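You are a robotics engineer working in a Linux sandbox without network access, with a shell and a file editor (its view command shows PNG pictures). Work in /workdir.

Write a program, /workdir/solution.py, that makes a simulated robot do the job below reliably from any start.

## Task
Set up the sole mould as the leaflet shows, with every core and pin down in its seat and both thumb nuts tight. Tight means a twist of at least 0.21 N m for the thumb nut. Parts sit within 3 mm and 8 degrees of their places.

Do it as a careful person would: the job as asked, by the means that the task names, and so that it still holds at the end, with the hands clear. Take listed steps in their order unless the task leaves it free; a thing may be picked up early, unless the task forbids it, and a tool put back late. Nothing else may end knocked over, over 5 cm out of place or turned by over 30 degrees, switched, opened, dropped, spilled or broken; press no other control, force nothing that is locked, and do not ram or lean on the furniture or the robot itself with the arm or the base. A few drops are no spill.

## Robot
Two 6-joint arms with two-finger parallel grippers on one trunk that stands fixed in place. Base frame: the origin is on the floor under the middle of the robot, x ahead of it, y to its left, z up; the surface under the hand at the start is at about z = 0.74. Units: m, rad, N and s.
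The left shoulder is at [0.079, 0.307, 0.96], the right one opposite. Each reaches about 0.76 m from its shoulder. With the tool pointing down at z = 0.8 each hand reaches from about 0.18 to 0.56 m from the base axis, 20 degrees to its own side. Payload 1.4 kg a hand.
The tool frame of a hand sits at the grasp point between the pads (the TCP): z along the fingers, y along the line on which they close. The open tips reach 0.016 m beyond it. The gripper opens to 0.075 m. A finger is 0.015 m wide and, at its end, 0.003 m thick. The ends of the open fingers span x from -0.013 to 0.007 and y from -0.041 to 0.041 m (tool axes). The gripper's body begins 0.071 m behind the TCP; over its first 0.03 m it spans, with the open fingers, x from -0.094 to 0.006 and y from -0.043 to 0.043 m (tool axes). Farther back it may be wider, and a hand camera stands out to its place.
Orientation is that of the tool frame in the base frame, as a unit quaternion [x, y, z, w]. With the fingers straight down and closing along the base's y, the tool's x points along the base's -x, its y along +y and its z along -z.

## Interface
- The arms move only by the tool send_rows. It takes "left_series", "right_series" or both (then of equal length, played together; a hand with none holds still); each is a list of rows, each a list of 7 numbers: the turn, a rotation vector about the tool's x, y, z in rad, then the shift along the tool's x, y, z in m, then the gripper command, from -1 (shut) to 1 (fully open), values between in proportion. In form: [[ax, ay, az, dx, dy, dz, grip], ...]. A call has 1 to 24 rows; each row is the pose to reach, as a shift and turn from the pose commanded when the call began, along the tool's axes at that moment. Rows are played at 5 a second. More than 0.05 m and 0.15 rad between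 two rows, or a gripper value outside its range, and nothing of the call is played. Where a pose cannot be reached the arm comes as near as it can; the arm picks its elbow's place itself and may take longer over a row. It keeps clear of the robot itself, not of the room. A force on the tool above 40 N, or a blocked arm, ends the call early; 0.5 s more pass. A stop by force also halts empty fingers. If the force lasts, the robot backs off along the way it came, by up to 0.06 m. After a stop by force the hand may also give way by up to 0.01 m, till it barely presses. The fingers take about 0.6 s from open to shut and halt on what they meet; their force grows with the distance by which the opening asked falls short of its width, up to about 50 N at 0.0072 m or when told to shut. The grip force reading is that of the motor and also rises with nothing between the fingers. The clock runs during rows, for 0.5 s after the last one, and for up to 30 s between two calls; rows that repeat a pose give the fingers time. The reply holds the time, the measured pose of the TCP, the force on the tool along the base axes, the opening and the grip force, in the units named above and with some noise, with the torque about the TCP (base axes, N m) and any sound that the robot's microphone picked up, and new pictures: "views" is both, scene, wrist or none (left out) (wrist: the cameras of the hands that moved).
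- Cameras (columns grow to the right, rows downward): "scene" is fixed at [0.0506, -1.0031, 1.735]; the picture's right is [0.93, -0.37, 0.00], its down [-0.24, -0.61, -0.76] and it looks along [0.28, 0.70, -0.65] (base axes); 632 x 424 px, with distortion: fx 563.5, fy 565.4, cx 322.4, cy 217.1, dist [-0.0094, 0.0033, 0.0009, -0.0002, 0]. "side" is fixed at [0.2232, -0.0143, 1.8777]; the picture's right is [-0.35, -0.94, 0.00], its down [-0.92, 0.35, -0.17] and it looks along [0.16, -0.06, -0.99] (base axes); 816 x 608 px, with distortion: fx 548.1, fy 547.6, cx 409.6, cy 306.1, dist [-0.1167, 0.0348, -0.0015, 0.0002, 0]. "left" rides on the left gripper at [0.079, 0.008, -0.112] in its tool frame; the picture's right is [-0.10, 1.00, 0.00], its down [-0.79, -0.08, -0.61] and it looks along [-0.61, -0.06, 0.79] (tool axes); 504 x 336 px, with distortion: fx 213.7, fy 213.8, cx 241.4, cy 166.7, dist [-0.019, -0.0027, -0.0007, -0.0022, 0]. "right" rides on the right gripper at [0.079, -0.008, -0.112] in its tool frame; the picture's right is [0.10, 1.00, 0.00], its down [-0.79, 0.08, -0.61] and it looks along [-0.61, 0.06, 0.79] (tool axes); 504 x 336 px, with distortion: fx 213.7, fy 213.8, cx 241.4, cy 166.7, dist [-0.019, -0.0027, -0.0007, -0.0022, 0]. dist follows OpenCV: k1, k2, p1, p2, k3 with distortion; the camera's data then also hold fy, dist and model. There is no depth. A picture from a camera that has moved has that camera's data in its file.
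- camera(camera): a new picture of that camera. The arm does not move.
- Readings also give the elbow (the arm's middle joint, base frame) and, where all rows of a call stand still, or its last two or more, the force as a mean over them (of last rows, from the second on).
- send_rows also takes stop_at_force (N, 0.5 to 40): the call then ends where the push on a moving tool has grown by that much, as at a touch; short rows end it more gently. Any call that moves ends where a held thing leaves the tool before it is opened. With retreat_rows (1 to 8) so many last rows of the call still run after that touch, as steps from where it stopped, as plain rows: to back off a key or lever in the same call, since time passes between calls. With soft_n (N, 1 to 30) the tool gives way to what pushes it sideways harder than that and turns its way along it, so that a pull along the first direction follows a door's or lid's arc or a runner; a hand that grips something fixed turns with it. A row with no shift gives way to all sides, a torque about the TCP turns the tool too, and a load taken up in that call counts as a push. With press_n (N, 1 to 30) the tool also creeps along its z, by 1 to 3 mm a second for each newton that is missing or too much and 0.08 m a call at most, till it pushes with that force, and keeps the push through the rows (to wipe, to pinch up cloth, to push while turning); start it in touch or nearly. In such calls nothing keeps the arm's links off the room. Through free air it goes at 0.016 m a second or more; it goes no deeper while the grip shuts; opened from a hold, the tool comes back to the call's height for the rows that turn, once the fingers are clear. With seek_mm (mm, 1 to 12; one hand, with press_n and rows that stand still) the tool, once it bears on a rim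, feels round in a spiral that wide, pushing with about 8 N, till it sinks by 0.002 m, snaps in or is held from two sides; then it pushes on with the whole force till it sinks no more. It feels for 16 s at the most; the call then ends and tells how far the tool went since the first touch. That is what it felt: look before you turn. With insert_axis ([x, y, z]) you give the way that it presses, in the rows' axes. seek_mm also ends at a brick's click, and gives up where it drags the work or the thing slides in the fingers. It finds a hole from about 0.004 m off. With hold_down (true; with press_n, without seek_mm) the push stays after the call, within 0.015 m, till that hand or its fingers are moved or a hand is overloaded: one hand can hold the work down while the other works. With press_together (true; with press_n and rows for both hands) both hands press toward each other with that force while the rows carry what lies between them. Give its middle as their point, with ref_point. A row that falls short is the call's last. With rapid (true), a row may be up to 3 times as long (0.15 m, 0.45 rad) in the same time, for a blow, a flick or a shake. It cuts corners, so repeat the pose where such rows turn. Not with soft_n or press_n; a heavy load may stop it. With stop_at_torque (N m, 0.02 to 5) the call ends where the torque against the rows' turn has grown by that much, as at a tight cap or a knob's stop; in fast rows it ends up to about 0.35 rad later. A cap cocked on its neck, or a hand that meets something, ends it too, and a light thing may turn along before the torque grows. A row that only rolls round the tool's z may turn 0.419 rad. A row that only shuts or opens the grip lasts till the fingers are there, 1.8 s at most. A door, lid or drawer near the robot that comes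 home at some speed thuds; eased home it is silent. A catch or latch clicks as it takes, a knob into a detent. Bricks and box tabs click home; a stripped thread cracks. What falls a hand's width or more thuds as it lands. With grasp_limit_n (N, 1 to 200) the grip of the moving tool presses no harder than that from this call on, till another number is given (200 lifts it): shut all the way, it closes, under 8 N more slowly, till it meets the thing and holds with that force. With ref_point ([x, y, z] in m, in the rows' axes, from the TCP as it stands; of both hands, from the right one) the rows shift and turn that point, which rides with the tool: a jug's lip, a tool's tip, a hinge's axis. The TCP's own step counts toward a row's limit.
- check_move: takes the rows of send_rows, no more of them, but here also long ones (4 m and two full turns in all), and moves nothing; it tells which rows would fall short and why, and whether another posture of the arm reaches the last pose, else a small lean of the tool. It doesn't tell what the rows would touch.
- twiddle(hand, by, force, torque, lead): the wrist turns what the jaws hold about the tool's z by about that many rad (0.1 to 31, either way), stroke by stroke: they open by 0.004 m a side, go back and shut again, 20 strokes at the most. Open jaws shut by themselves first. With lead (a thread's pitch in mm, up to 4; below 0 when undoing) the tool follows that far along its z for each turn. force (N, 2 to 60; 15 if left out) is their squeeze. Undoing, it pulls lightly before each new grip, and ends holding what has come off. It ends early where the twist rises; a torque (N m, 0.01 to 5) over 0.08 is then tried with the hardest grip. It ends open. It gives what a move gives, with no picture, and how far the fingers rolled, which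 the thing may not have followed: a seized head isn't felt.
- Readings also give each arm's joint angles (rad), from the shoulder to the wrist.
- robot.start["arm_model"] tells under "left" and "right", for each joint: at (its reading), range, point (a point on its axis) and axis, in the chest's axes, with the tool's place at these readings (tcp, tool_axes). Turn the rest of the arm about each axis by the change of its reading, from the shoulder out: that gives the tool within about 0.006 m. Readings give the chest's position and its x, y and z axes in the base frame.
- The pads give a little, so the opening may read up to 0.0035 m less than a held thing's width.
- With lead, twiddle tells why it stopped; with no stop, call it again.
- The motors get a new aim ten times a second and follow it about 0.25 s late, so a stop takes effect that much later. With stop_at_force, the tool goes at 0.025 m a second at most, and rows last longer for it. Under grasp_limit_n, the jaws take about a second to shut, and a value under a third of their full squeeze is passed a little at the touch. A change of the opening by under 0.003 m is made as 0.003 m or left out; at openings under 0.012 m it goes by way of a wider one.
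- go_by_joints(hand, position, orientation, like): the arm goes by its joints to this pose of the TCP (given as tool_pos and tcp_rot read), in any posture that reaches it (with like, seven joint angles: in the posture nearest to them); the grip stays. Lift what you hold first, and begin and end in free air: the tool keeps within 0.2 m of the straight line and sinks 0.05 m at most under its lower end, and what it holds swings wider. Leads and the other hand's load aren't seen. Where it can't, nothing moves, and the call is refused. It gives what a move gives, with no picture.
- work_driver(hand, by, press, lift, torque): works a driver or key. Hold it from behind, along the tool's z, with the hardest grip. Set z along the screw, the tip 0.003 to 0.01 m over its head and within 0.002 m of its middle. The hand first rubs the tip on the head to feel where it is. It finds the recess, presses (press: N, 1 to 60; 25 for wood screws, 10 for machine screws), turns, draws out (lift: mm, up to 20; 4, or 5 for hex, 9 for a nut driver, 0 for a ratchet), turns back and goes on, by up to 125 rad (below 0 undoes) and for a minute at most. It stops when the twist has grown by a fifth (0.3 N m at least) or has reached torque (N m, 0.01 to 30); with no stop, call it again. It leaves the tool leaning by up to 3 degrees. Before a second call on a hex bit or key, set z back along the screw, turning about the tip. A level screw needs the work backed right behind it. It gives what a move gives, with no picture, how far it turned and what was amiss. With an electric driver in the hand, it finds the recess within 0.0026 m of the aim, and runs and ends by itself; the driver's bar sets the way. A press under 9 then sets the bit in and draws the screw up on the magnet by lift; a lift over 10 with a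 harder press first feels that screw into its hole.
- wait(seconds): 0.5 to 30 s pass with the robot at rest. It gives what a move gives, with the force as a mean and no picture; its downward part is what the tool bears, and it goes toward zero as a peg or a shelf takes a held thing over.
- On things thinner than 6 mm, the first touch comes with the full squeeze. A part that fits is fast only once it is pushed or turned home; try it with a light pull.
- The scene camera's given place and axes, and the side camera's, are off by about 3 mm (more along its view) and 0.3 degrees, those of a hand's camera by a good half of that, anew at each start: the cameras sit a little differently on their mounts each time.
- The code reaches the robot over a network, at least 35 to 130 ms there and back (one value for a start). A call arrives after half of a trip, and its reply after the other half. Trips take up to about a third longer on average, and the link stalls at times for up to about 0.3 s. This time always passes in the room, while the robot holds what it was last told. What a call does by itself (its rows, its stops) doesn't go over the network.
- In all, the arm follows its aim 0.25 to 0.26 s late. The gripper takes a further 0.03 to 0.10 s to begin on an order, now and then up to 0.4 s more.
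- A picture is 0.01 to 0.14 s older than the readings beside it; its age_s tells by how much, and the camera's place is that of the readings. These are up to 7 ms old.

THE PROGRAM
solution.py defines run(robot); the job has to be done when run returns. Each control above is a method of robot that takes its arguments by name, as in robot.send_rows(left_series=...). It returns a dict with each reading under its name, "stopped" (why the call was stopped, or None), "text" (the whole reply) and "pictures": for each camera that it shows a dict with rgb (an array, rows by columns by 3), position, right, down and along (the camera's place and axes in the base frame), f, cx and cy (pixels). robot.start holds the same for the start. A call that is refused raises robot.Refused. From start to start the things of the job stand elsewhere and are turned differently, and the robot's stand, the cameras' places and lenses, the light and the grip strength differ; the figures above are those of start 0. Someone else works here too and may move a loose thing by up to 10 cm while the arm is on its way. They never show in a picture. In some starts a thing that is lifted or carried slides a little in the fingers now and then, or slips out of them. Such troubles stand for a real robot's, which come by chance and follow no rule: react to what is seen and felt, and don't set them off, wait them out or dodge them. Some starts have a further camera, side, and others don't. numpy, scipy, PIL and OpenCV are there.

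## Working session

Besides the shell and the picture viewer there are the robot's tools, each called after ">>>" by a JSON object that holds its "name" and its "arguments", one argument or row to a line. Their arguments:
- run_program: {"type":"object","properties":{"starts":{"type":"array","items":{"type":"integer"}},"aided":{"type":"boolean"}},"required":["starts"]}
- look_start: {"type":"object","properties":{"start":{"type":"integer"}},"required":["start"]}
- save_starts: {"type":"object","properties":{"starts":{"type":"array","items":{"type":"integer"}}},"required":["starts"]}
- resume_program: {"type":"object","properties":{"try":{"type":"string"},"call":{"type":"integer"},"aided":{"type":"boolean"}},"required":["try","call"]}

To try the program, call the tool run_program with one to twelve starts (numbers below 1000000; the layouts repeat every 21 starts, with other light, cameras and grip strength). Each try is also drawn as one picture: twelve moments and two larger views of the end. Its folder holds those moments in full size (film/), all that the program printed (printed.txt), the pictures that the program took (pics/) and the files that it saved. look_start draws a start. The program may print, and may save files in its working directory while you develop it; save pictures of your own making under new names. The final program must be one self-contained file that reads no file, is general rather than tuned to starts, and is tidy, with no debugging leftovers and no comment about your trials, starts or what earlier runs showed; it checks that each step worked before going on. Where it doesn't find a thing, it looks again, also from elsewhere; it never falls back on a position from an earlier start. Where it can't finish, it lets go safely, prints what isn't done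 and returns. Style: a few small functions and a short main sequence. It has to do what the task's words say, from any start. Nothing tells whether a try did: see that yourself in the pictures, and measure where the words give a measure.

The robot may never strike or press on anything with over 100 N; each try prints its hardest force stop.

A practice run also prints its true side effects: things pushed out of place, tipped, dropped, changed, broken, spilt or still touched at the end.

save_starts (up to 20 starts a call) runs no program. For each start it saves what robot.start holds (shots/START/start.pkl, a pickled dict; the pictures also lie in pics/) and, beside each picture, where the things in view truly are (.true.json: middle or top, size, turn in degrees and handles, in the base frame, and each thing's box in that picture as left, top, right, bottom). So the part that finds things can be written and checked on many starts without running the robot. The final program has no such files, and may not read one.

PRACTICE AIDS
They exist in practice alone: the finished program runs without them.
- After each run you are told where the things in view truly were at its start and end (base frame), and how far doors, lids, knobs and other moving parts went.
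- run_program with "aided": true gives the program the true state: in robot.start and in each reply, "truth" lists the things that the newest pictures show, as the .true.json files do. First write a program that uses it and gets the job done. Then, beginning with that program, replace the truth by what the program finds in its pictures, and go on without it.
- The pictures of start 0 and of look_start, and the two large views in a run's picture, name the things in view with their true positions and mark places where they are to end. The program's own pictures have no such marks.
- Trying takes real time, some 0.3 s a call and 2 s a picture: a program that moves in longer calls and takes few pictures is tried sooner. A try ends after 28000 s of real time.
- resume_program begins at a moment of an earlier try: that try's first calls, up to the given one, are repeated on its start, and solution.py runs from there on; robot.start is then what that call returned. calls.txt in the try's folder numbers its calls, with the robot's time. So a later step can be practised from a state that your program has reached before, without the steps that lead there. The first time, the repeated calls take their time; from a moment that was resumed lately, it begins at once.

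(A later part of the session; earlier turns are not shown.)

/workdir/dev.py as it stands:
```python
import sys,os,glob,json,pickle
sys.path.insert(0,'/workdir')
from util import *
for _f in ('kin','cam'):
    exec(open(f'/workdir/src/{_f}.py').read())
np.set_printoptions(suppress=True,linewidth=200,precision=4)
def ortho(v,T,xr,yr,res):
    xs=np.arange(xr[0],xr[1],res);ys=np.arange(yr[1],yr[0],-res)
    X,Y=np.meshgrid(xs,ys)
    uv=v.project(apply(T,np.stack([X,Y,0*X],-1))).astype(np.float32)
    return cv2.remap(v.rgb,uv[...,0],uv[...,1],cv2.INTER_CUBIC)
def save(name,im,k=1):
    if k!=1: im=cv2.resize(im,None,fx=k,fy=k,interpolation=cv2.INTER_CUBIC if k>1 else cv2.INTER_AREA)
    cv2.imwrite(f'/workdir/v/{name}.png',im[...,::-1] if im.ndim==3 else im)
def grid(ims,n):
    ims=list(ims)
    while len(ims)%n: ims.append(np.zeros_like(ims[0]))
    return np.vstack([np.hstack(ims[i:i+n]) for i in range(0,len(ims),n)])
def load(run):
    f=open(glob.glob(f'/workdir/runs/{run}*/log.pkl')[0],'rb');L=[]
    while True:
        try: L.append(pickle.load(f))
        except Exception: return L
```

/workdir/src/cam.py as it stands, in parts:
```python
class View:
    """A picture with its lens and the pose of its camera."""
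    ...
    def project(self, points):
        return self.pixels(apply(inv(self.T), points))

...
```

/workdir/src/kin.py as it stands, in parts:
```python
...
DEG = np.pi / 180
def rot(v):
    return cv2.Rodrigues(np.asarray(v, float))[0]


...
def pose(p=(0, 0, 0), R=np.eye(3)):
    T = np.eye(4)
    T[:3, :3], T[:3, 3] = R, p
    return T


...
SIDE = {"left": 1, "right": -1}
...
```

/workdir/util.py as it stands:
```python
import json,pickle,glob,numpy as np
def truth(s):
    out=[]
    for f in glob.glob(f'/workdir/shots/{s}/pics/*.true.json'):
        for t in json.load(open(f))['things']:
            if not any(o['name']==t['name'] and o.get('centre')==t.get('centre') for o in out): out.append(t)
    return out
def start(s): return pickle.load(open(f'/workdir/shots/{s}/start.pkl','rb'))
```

View /workdir/v/a.png

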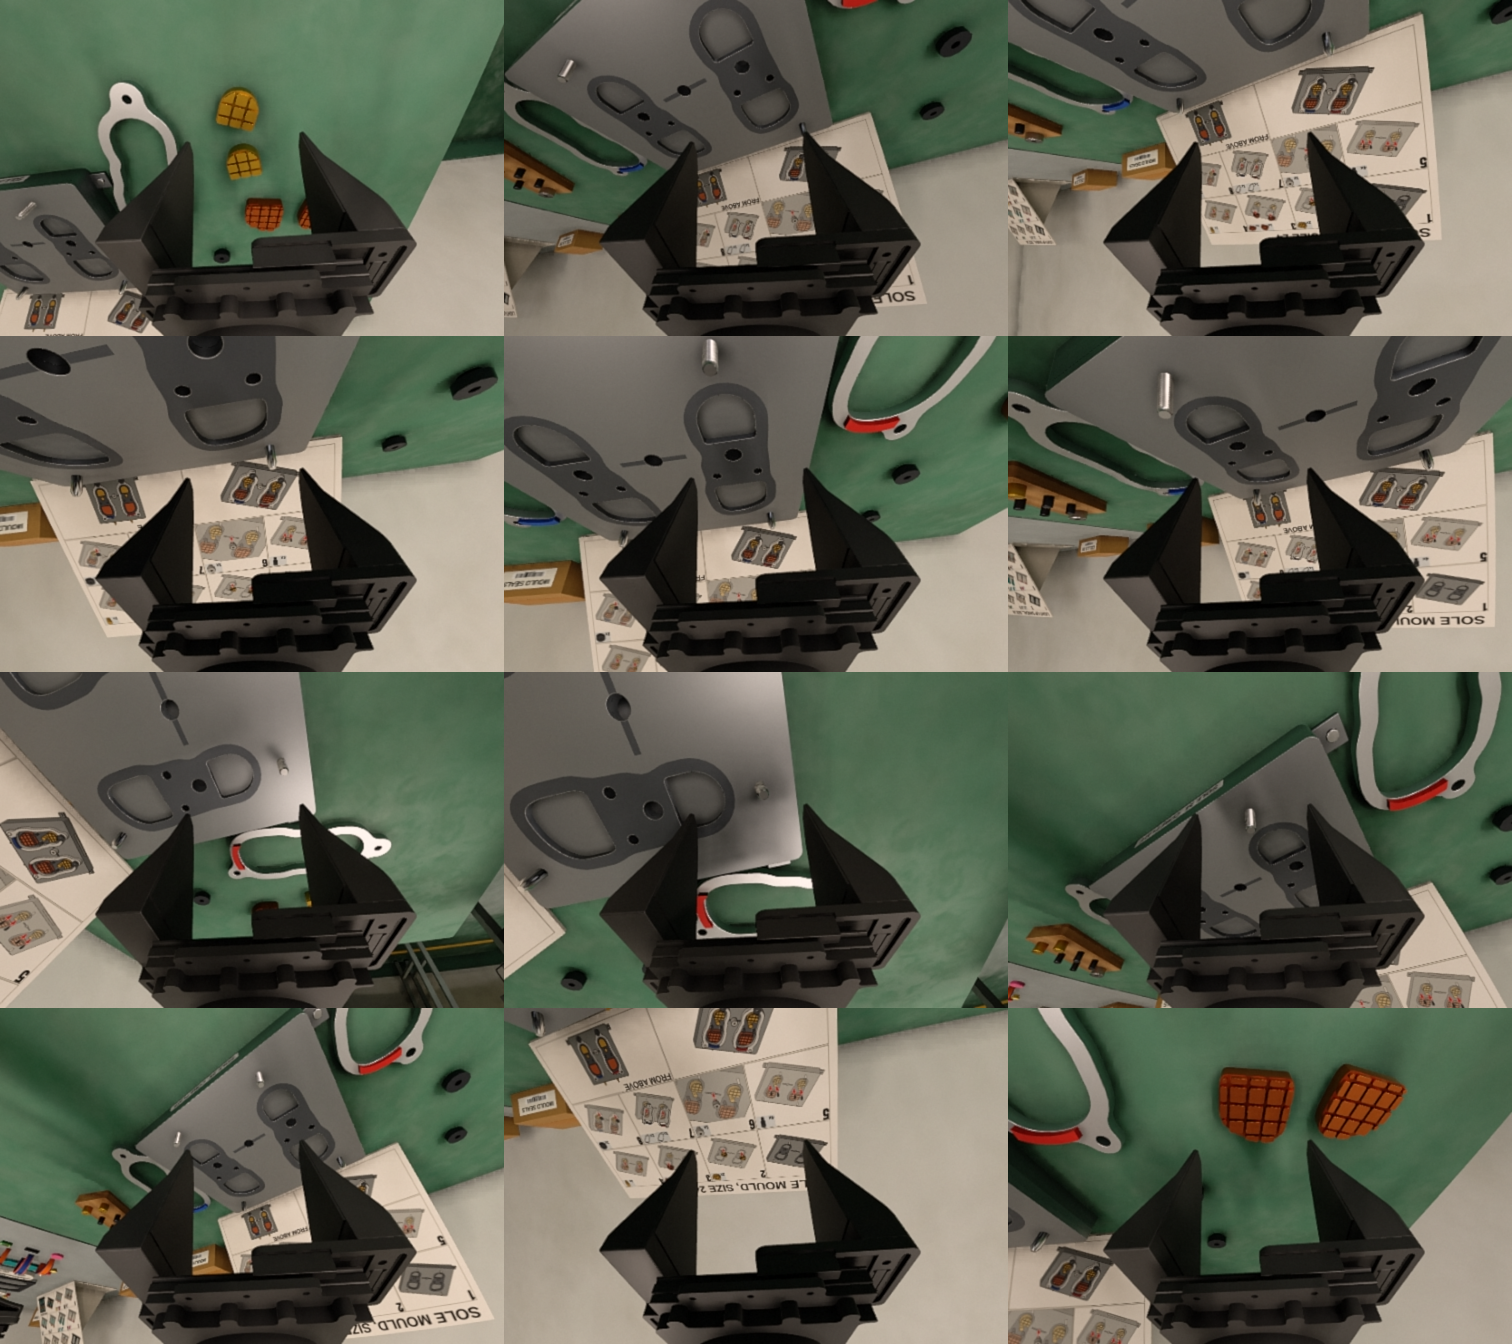

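View /workdir/v/b.png

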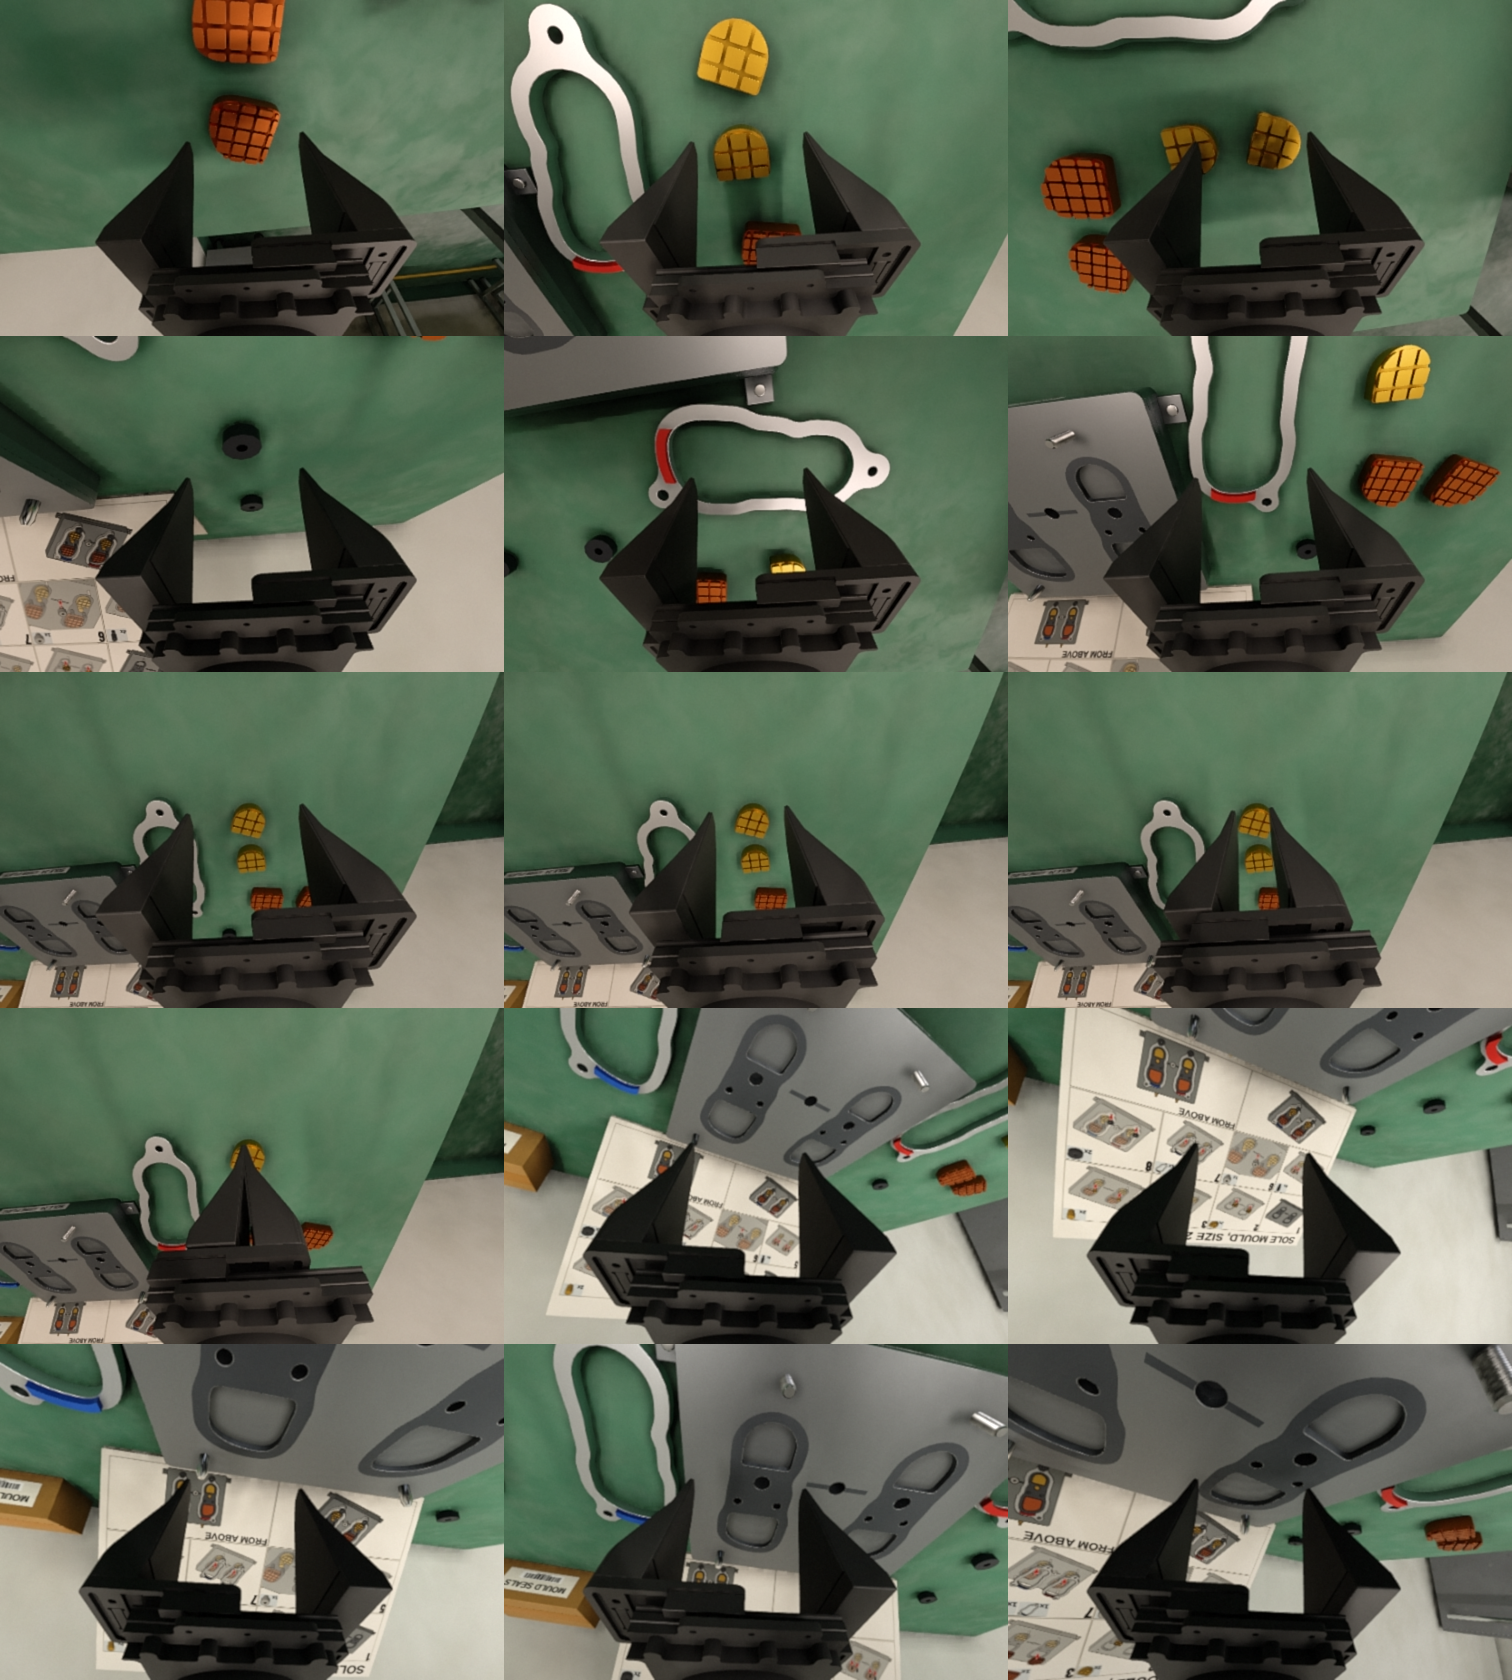

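View /workdir/v/c.png

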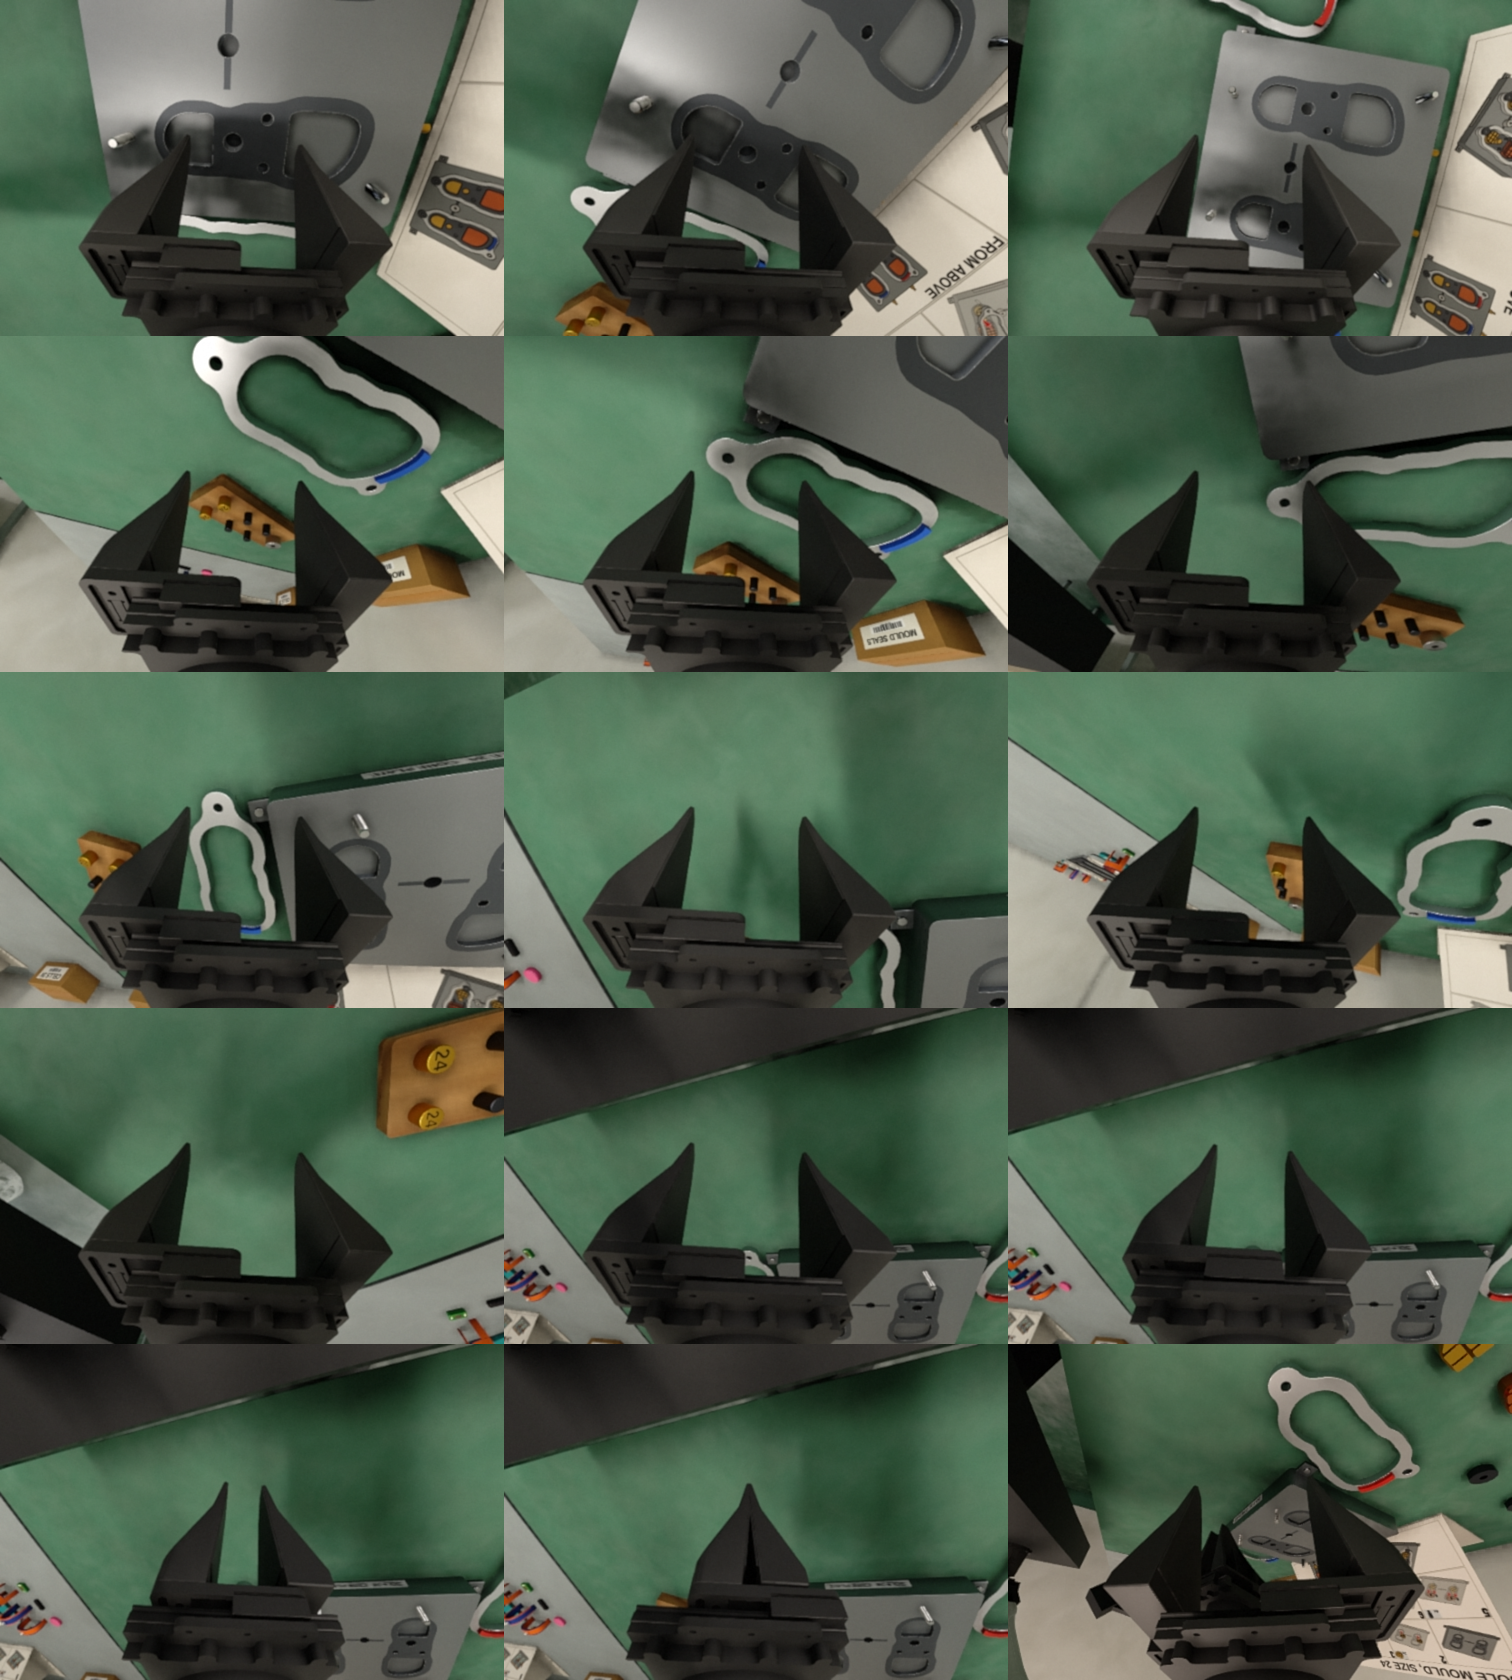

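```bash
cd /workdir; python3 - <<'E'
from dev import *
L=load('004')
ims=[]
for n,a,r,c in L:
    if r and c==142 and n=='send_rows': print([l for l in r['text'].split('\n') if not l.startswith(('left_','right_','chest'))],r['stopped'],[k for k in r if not k.startswith(('left_','right_','chest'))])
    if n=='camera' and a['camera'] in SIDE: ims.append(r['pictures'][a['camera']]['rgb'])
    if n=='camera' and a['camera']=='scene': sc=r['pictures']['scene']['rgb']
print({t['name'] for n,a,r,c in L if r and 'truth' in r for t in r['truth']})
g=lambda im:(255*(im/255.)**0.7).astype(np.uint8)
save('a',grid([g(ims[4][0:150,150:300]),g(ims[26][0:150,180:330]),g(ims[27][70:220,260:410]),g(ims[27][60:210,100:250]),ims[9][0:150,130:280][::-1,::-1],g(ims[36][0:150,354:504]),ims[27][140:290,354:504],ims[23][10:160,60:210][::-1,::-1],g(ims[15][50:200,170:320])],3),3)
E
```

```text
['time_s: 173.3', "right hand out of reach, approached as far as the arm can: row 5 (row 5: the arm can't take that pose from this posture; short by 0.003 m and 0.07 rad)", "right joints allow a turn about the tool's z of: [0.698, 0.0]"] None ['stopped', 'text', 'time_s', 'right hand out of reach, approached as far as the arm can', "right joints allow a turn about the tool's z of", 'truth', 'pictures']
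{'size stamp', 'thumb nut', 'right toe core', 'left toe core', 'leaflet', 'left mould ring', 'right mould ring', 'sprue bush', 'pin rack', 'strap pin', 'heel core'}
```

View /workdir/v/a.png

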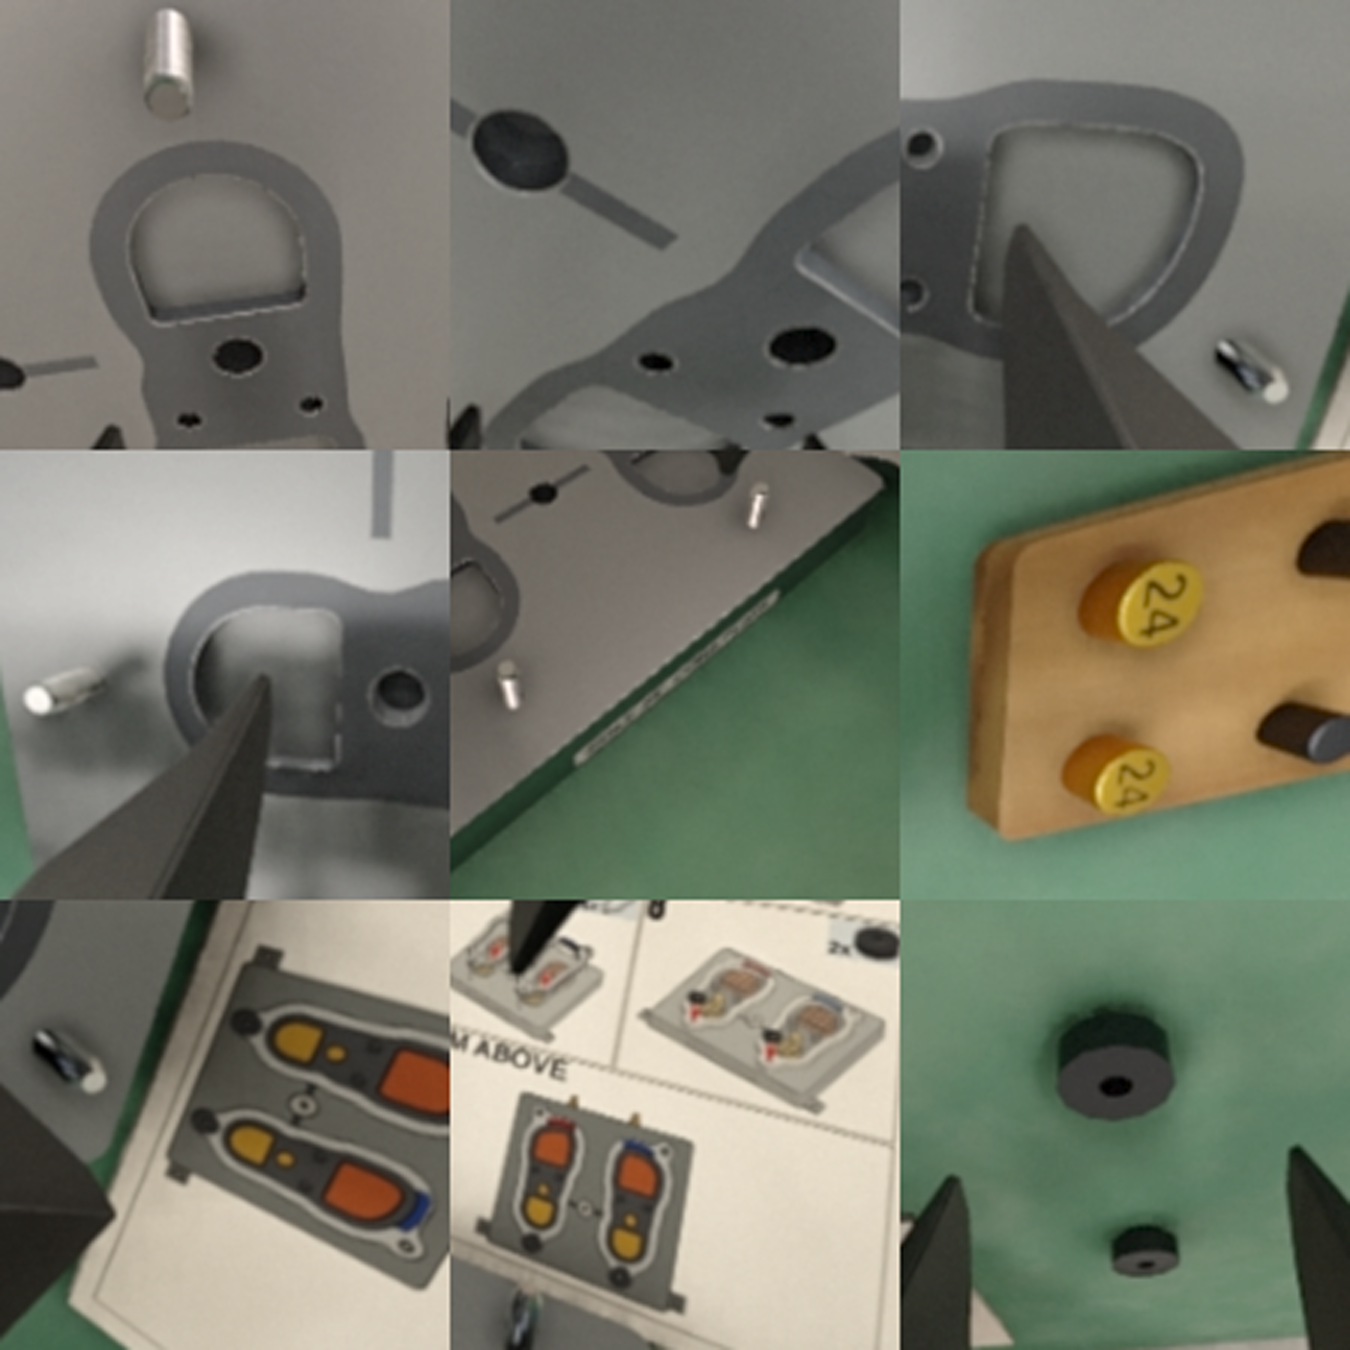

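```bash
cd /workdir; cat > exp/avg.py <<'E'
from dev import *
res=0.0005
def get(s,c,z):
    v=View(start(s)['pictures'][c])
    return ortho(v,pose([0.58,-0.05,z],rot([0,0,-np.pi/2])),(-0.16,0.16),(-0.15,0.15),res),v
def hp(im):
    g=np.log(im.astype(np.float32).mean(2)+10)
    return cv2.GaussianBlur(g,(0,0),3)-cv2.GaussianBlur(g,(0,0),25)
ref,_=get(0,'side',0.77)
mask=np.zeros(ref.shape[:2],np.uint8);mask[100:470,90:550]=255
acc=[];rows=[]
for s in range(40):
  for c in ('side','scene'):
    im,v=get(s,c,0.77)
    a,b=hp(ref),hp(im)
    m=cv2.matchTemplate(b,a[100:470,90:550],cv2.TM_CCOEFF_NORMED);_,mx,_,loc=cv2.minMaxLoc(m)
    if mx<0.8: continue
    W=np.array([[1,0,loc[0]],[0,1,loc[1]]],np.float32)
    cc,W=cv2.findTransformECC(a[100:470,90:550].copy(),b,W,cv2.MOTION_AFFINE,(3,50,1e-5))
    W[:,2]-=W[:,:2]@[90,100]
    ce=(W@[320,300,1]-[320,300])*res
    d=np.array([0.58,-0.05,0.77])-v.T[:3,3]
    rows.append([-ce[1],-ce[0],d[0]/d[2],d[1]/d[2],W[0,0],W[1,1],(W[0,1]-W[1,0])/2/DEG])
    if c=='side': acc.append(cv2.warpAffine(im,W,(640,600),flags=cv2.INTER_CUBIC|cv2.WARP_INVERSE_MAP).astype(float))
rows=np.array(rows);print(len(rows),rows.mean(0),rows.std(0))
A=np.vstack([np.c_[np.ones(len(rows)),0*rows[:,0],rows[:,2]],np.c_[0*rows[:,0],np.ones(len(rows)),rows[:,3]]])
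x=np.linalg.lstsq(A,np.r_[rows[:,0],rows[:,1]],rcond=None)[0];print(x,(A@x-np.r_[rows[:,0],rows[:,1]]).std())
av=np.mean(acc,0).astype(np.uint8);np.save('exp/side_avg.npy',av)
av=cv2.resize(av,None,fx=2,fy=2,interpolation=cv2.INTER_CUBIC)
av[::40,::4]=255,0,0;av[::4,::40]=255,0,0;av[600,::2]=255,255,0;av[::2,640]=255,255,0
save('a',av[40:1160,560:1280])
E
python3 - < exp/avg.py
```

```text
45 [-0.0048  0.0016 -0.2909 -0.0517  0.9985  0.9962 -0.1094] [0.0037 0.0033 0.1749 0.2918 0.0036 0.0033 0.1518]
[-0.0067  0.0013 -0.0065] 0.0031128245324085744
```

View /workdir/v/a.png

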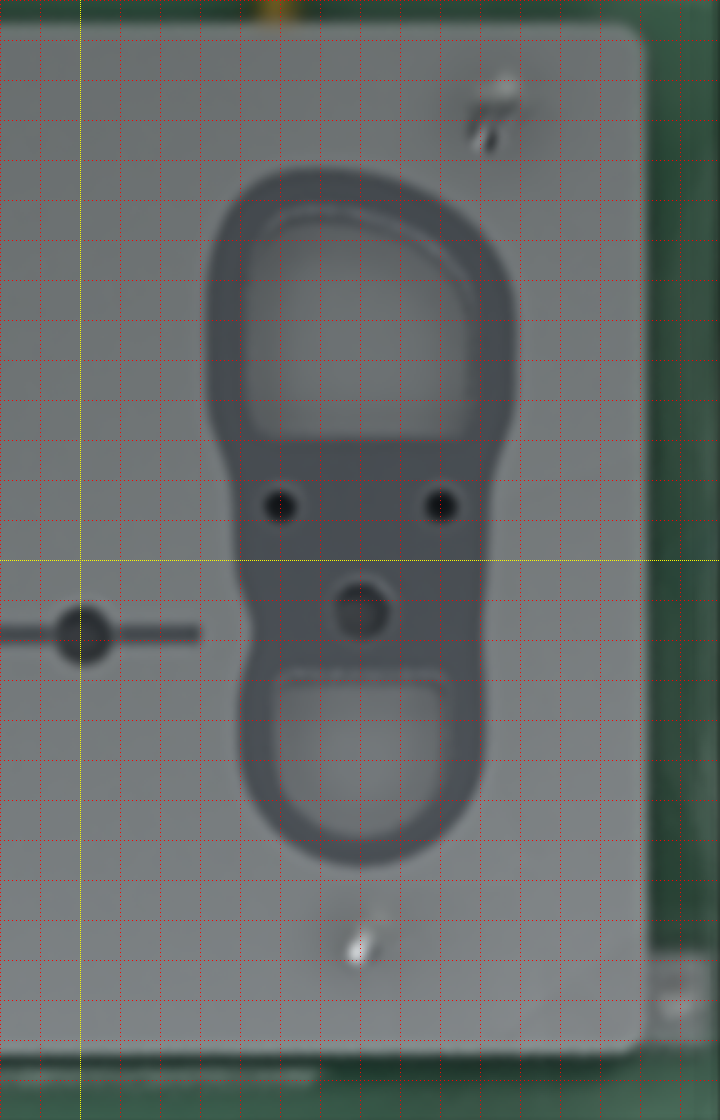

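```bash
cd /workdir; cat >> dev.py <<'E'
def shots(run):
    """wrist shots with the last readings"""
    out=[];last=None
    for n,a,r,c in load(run):
        if r and 'left_tool_pos' in r: last=r
        if r and r.get('pictures'):
            for h,p in r['pictures'].items(): out.append(dict(h=h,p=p,r=last,c=c,truth=r.get('truth')))
    return out
gam=lambda im,g=0.6:(255*(im/255.)**g).astype(np.uint8)
E
python3 - <<'E'
from dev import *
S=[s for s in shots('004') if s['h']=='right' and s['c'] in (162,166)]
M=pose([0.079,-0.0078,-0.1123],rot([-0.5335,-0.484,1.4154]))
ims=[]
for s in S:
    v=View(s['p'],M);w=s['r']['right_grip_width'];print(w)
    im=cv2.resize(gam(v.rgb,0.45),None,fx=3,fy=3,interpolation=cv2.INTER_CUBIC)
    for sg in(1,-1):
        for p in ([0,w/2,0],[0,w/2,0.016],[0.006,w/2,-0.071]):
            u=v.project(np.array(p)*[1,sg,1])*3+1
            cv2.circle(im,tuple(u.round().astype(int)),2,(255,0,0),-1)
    ims.append(im[360:,200:1250])
save('a',np.vstack(ims))
E
```

```text
0.075
0.0231
```

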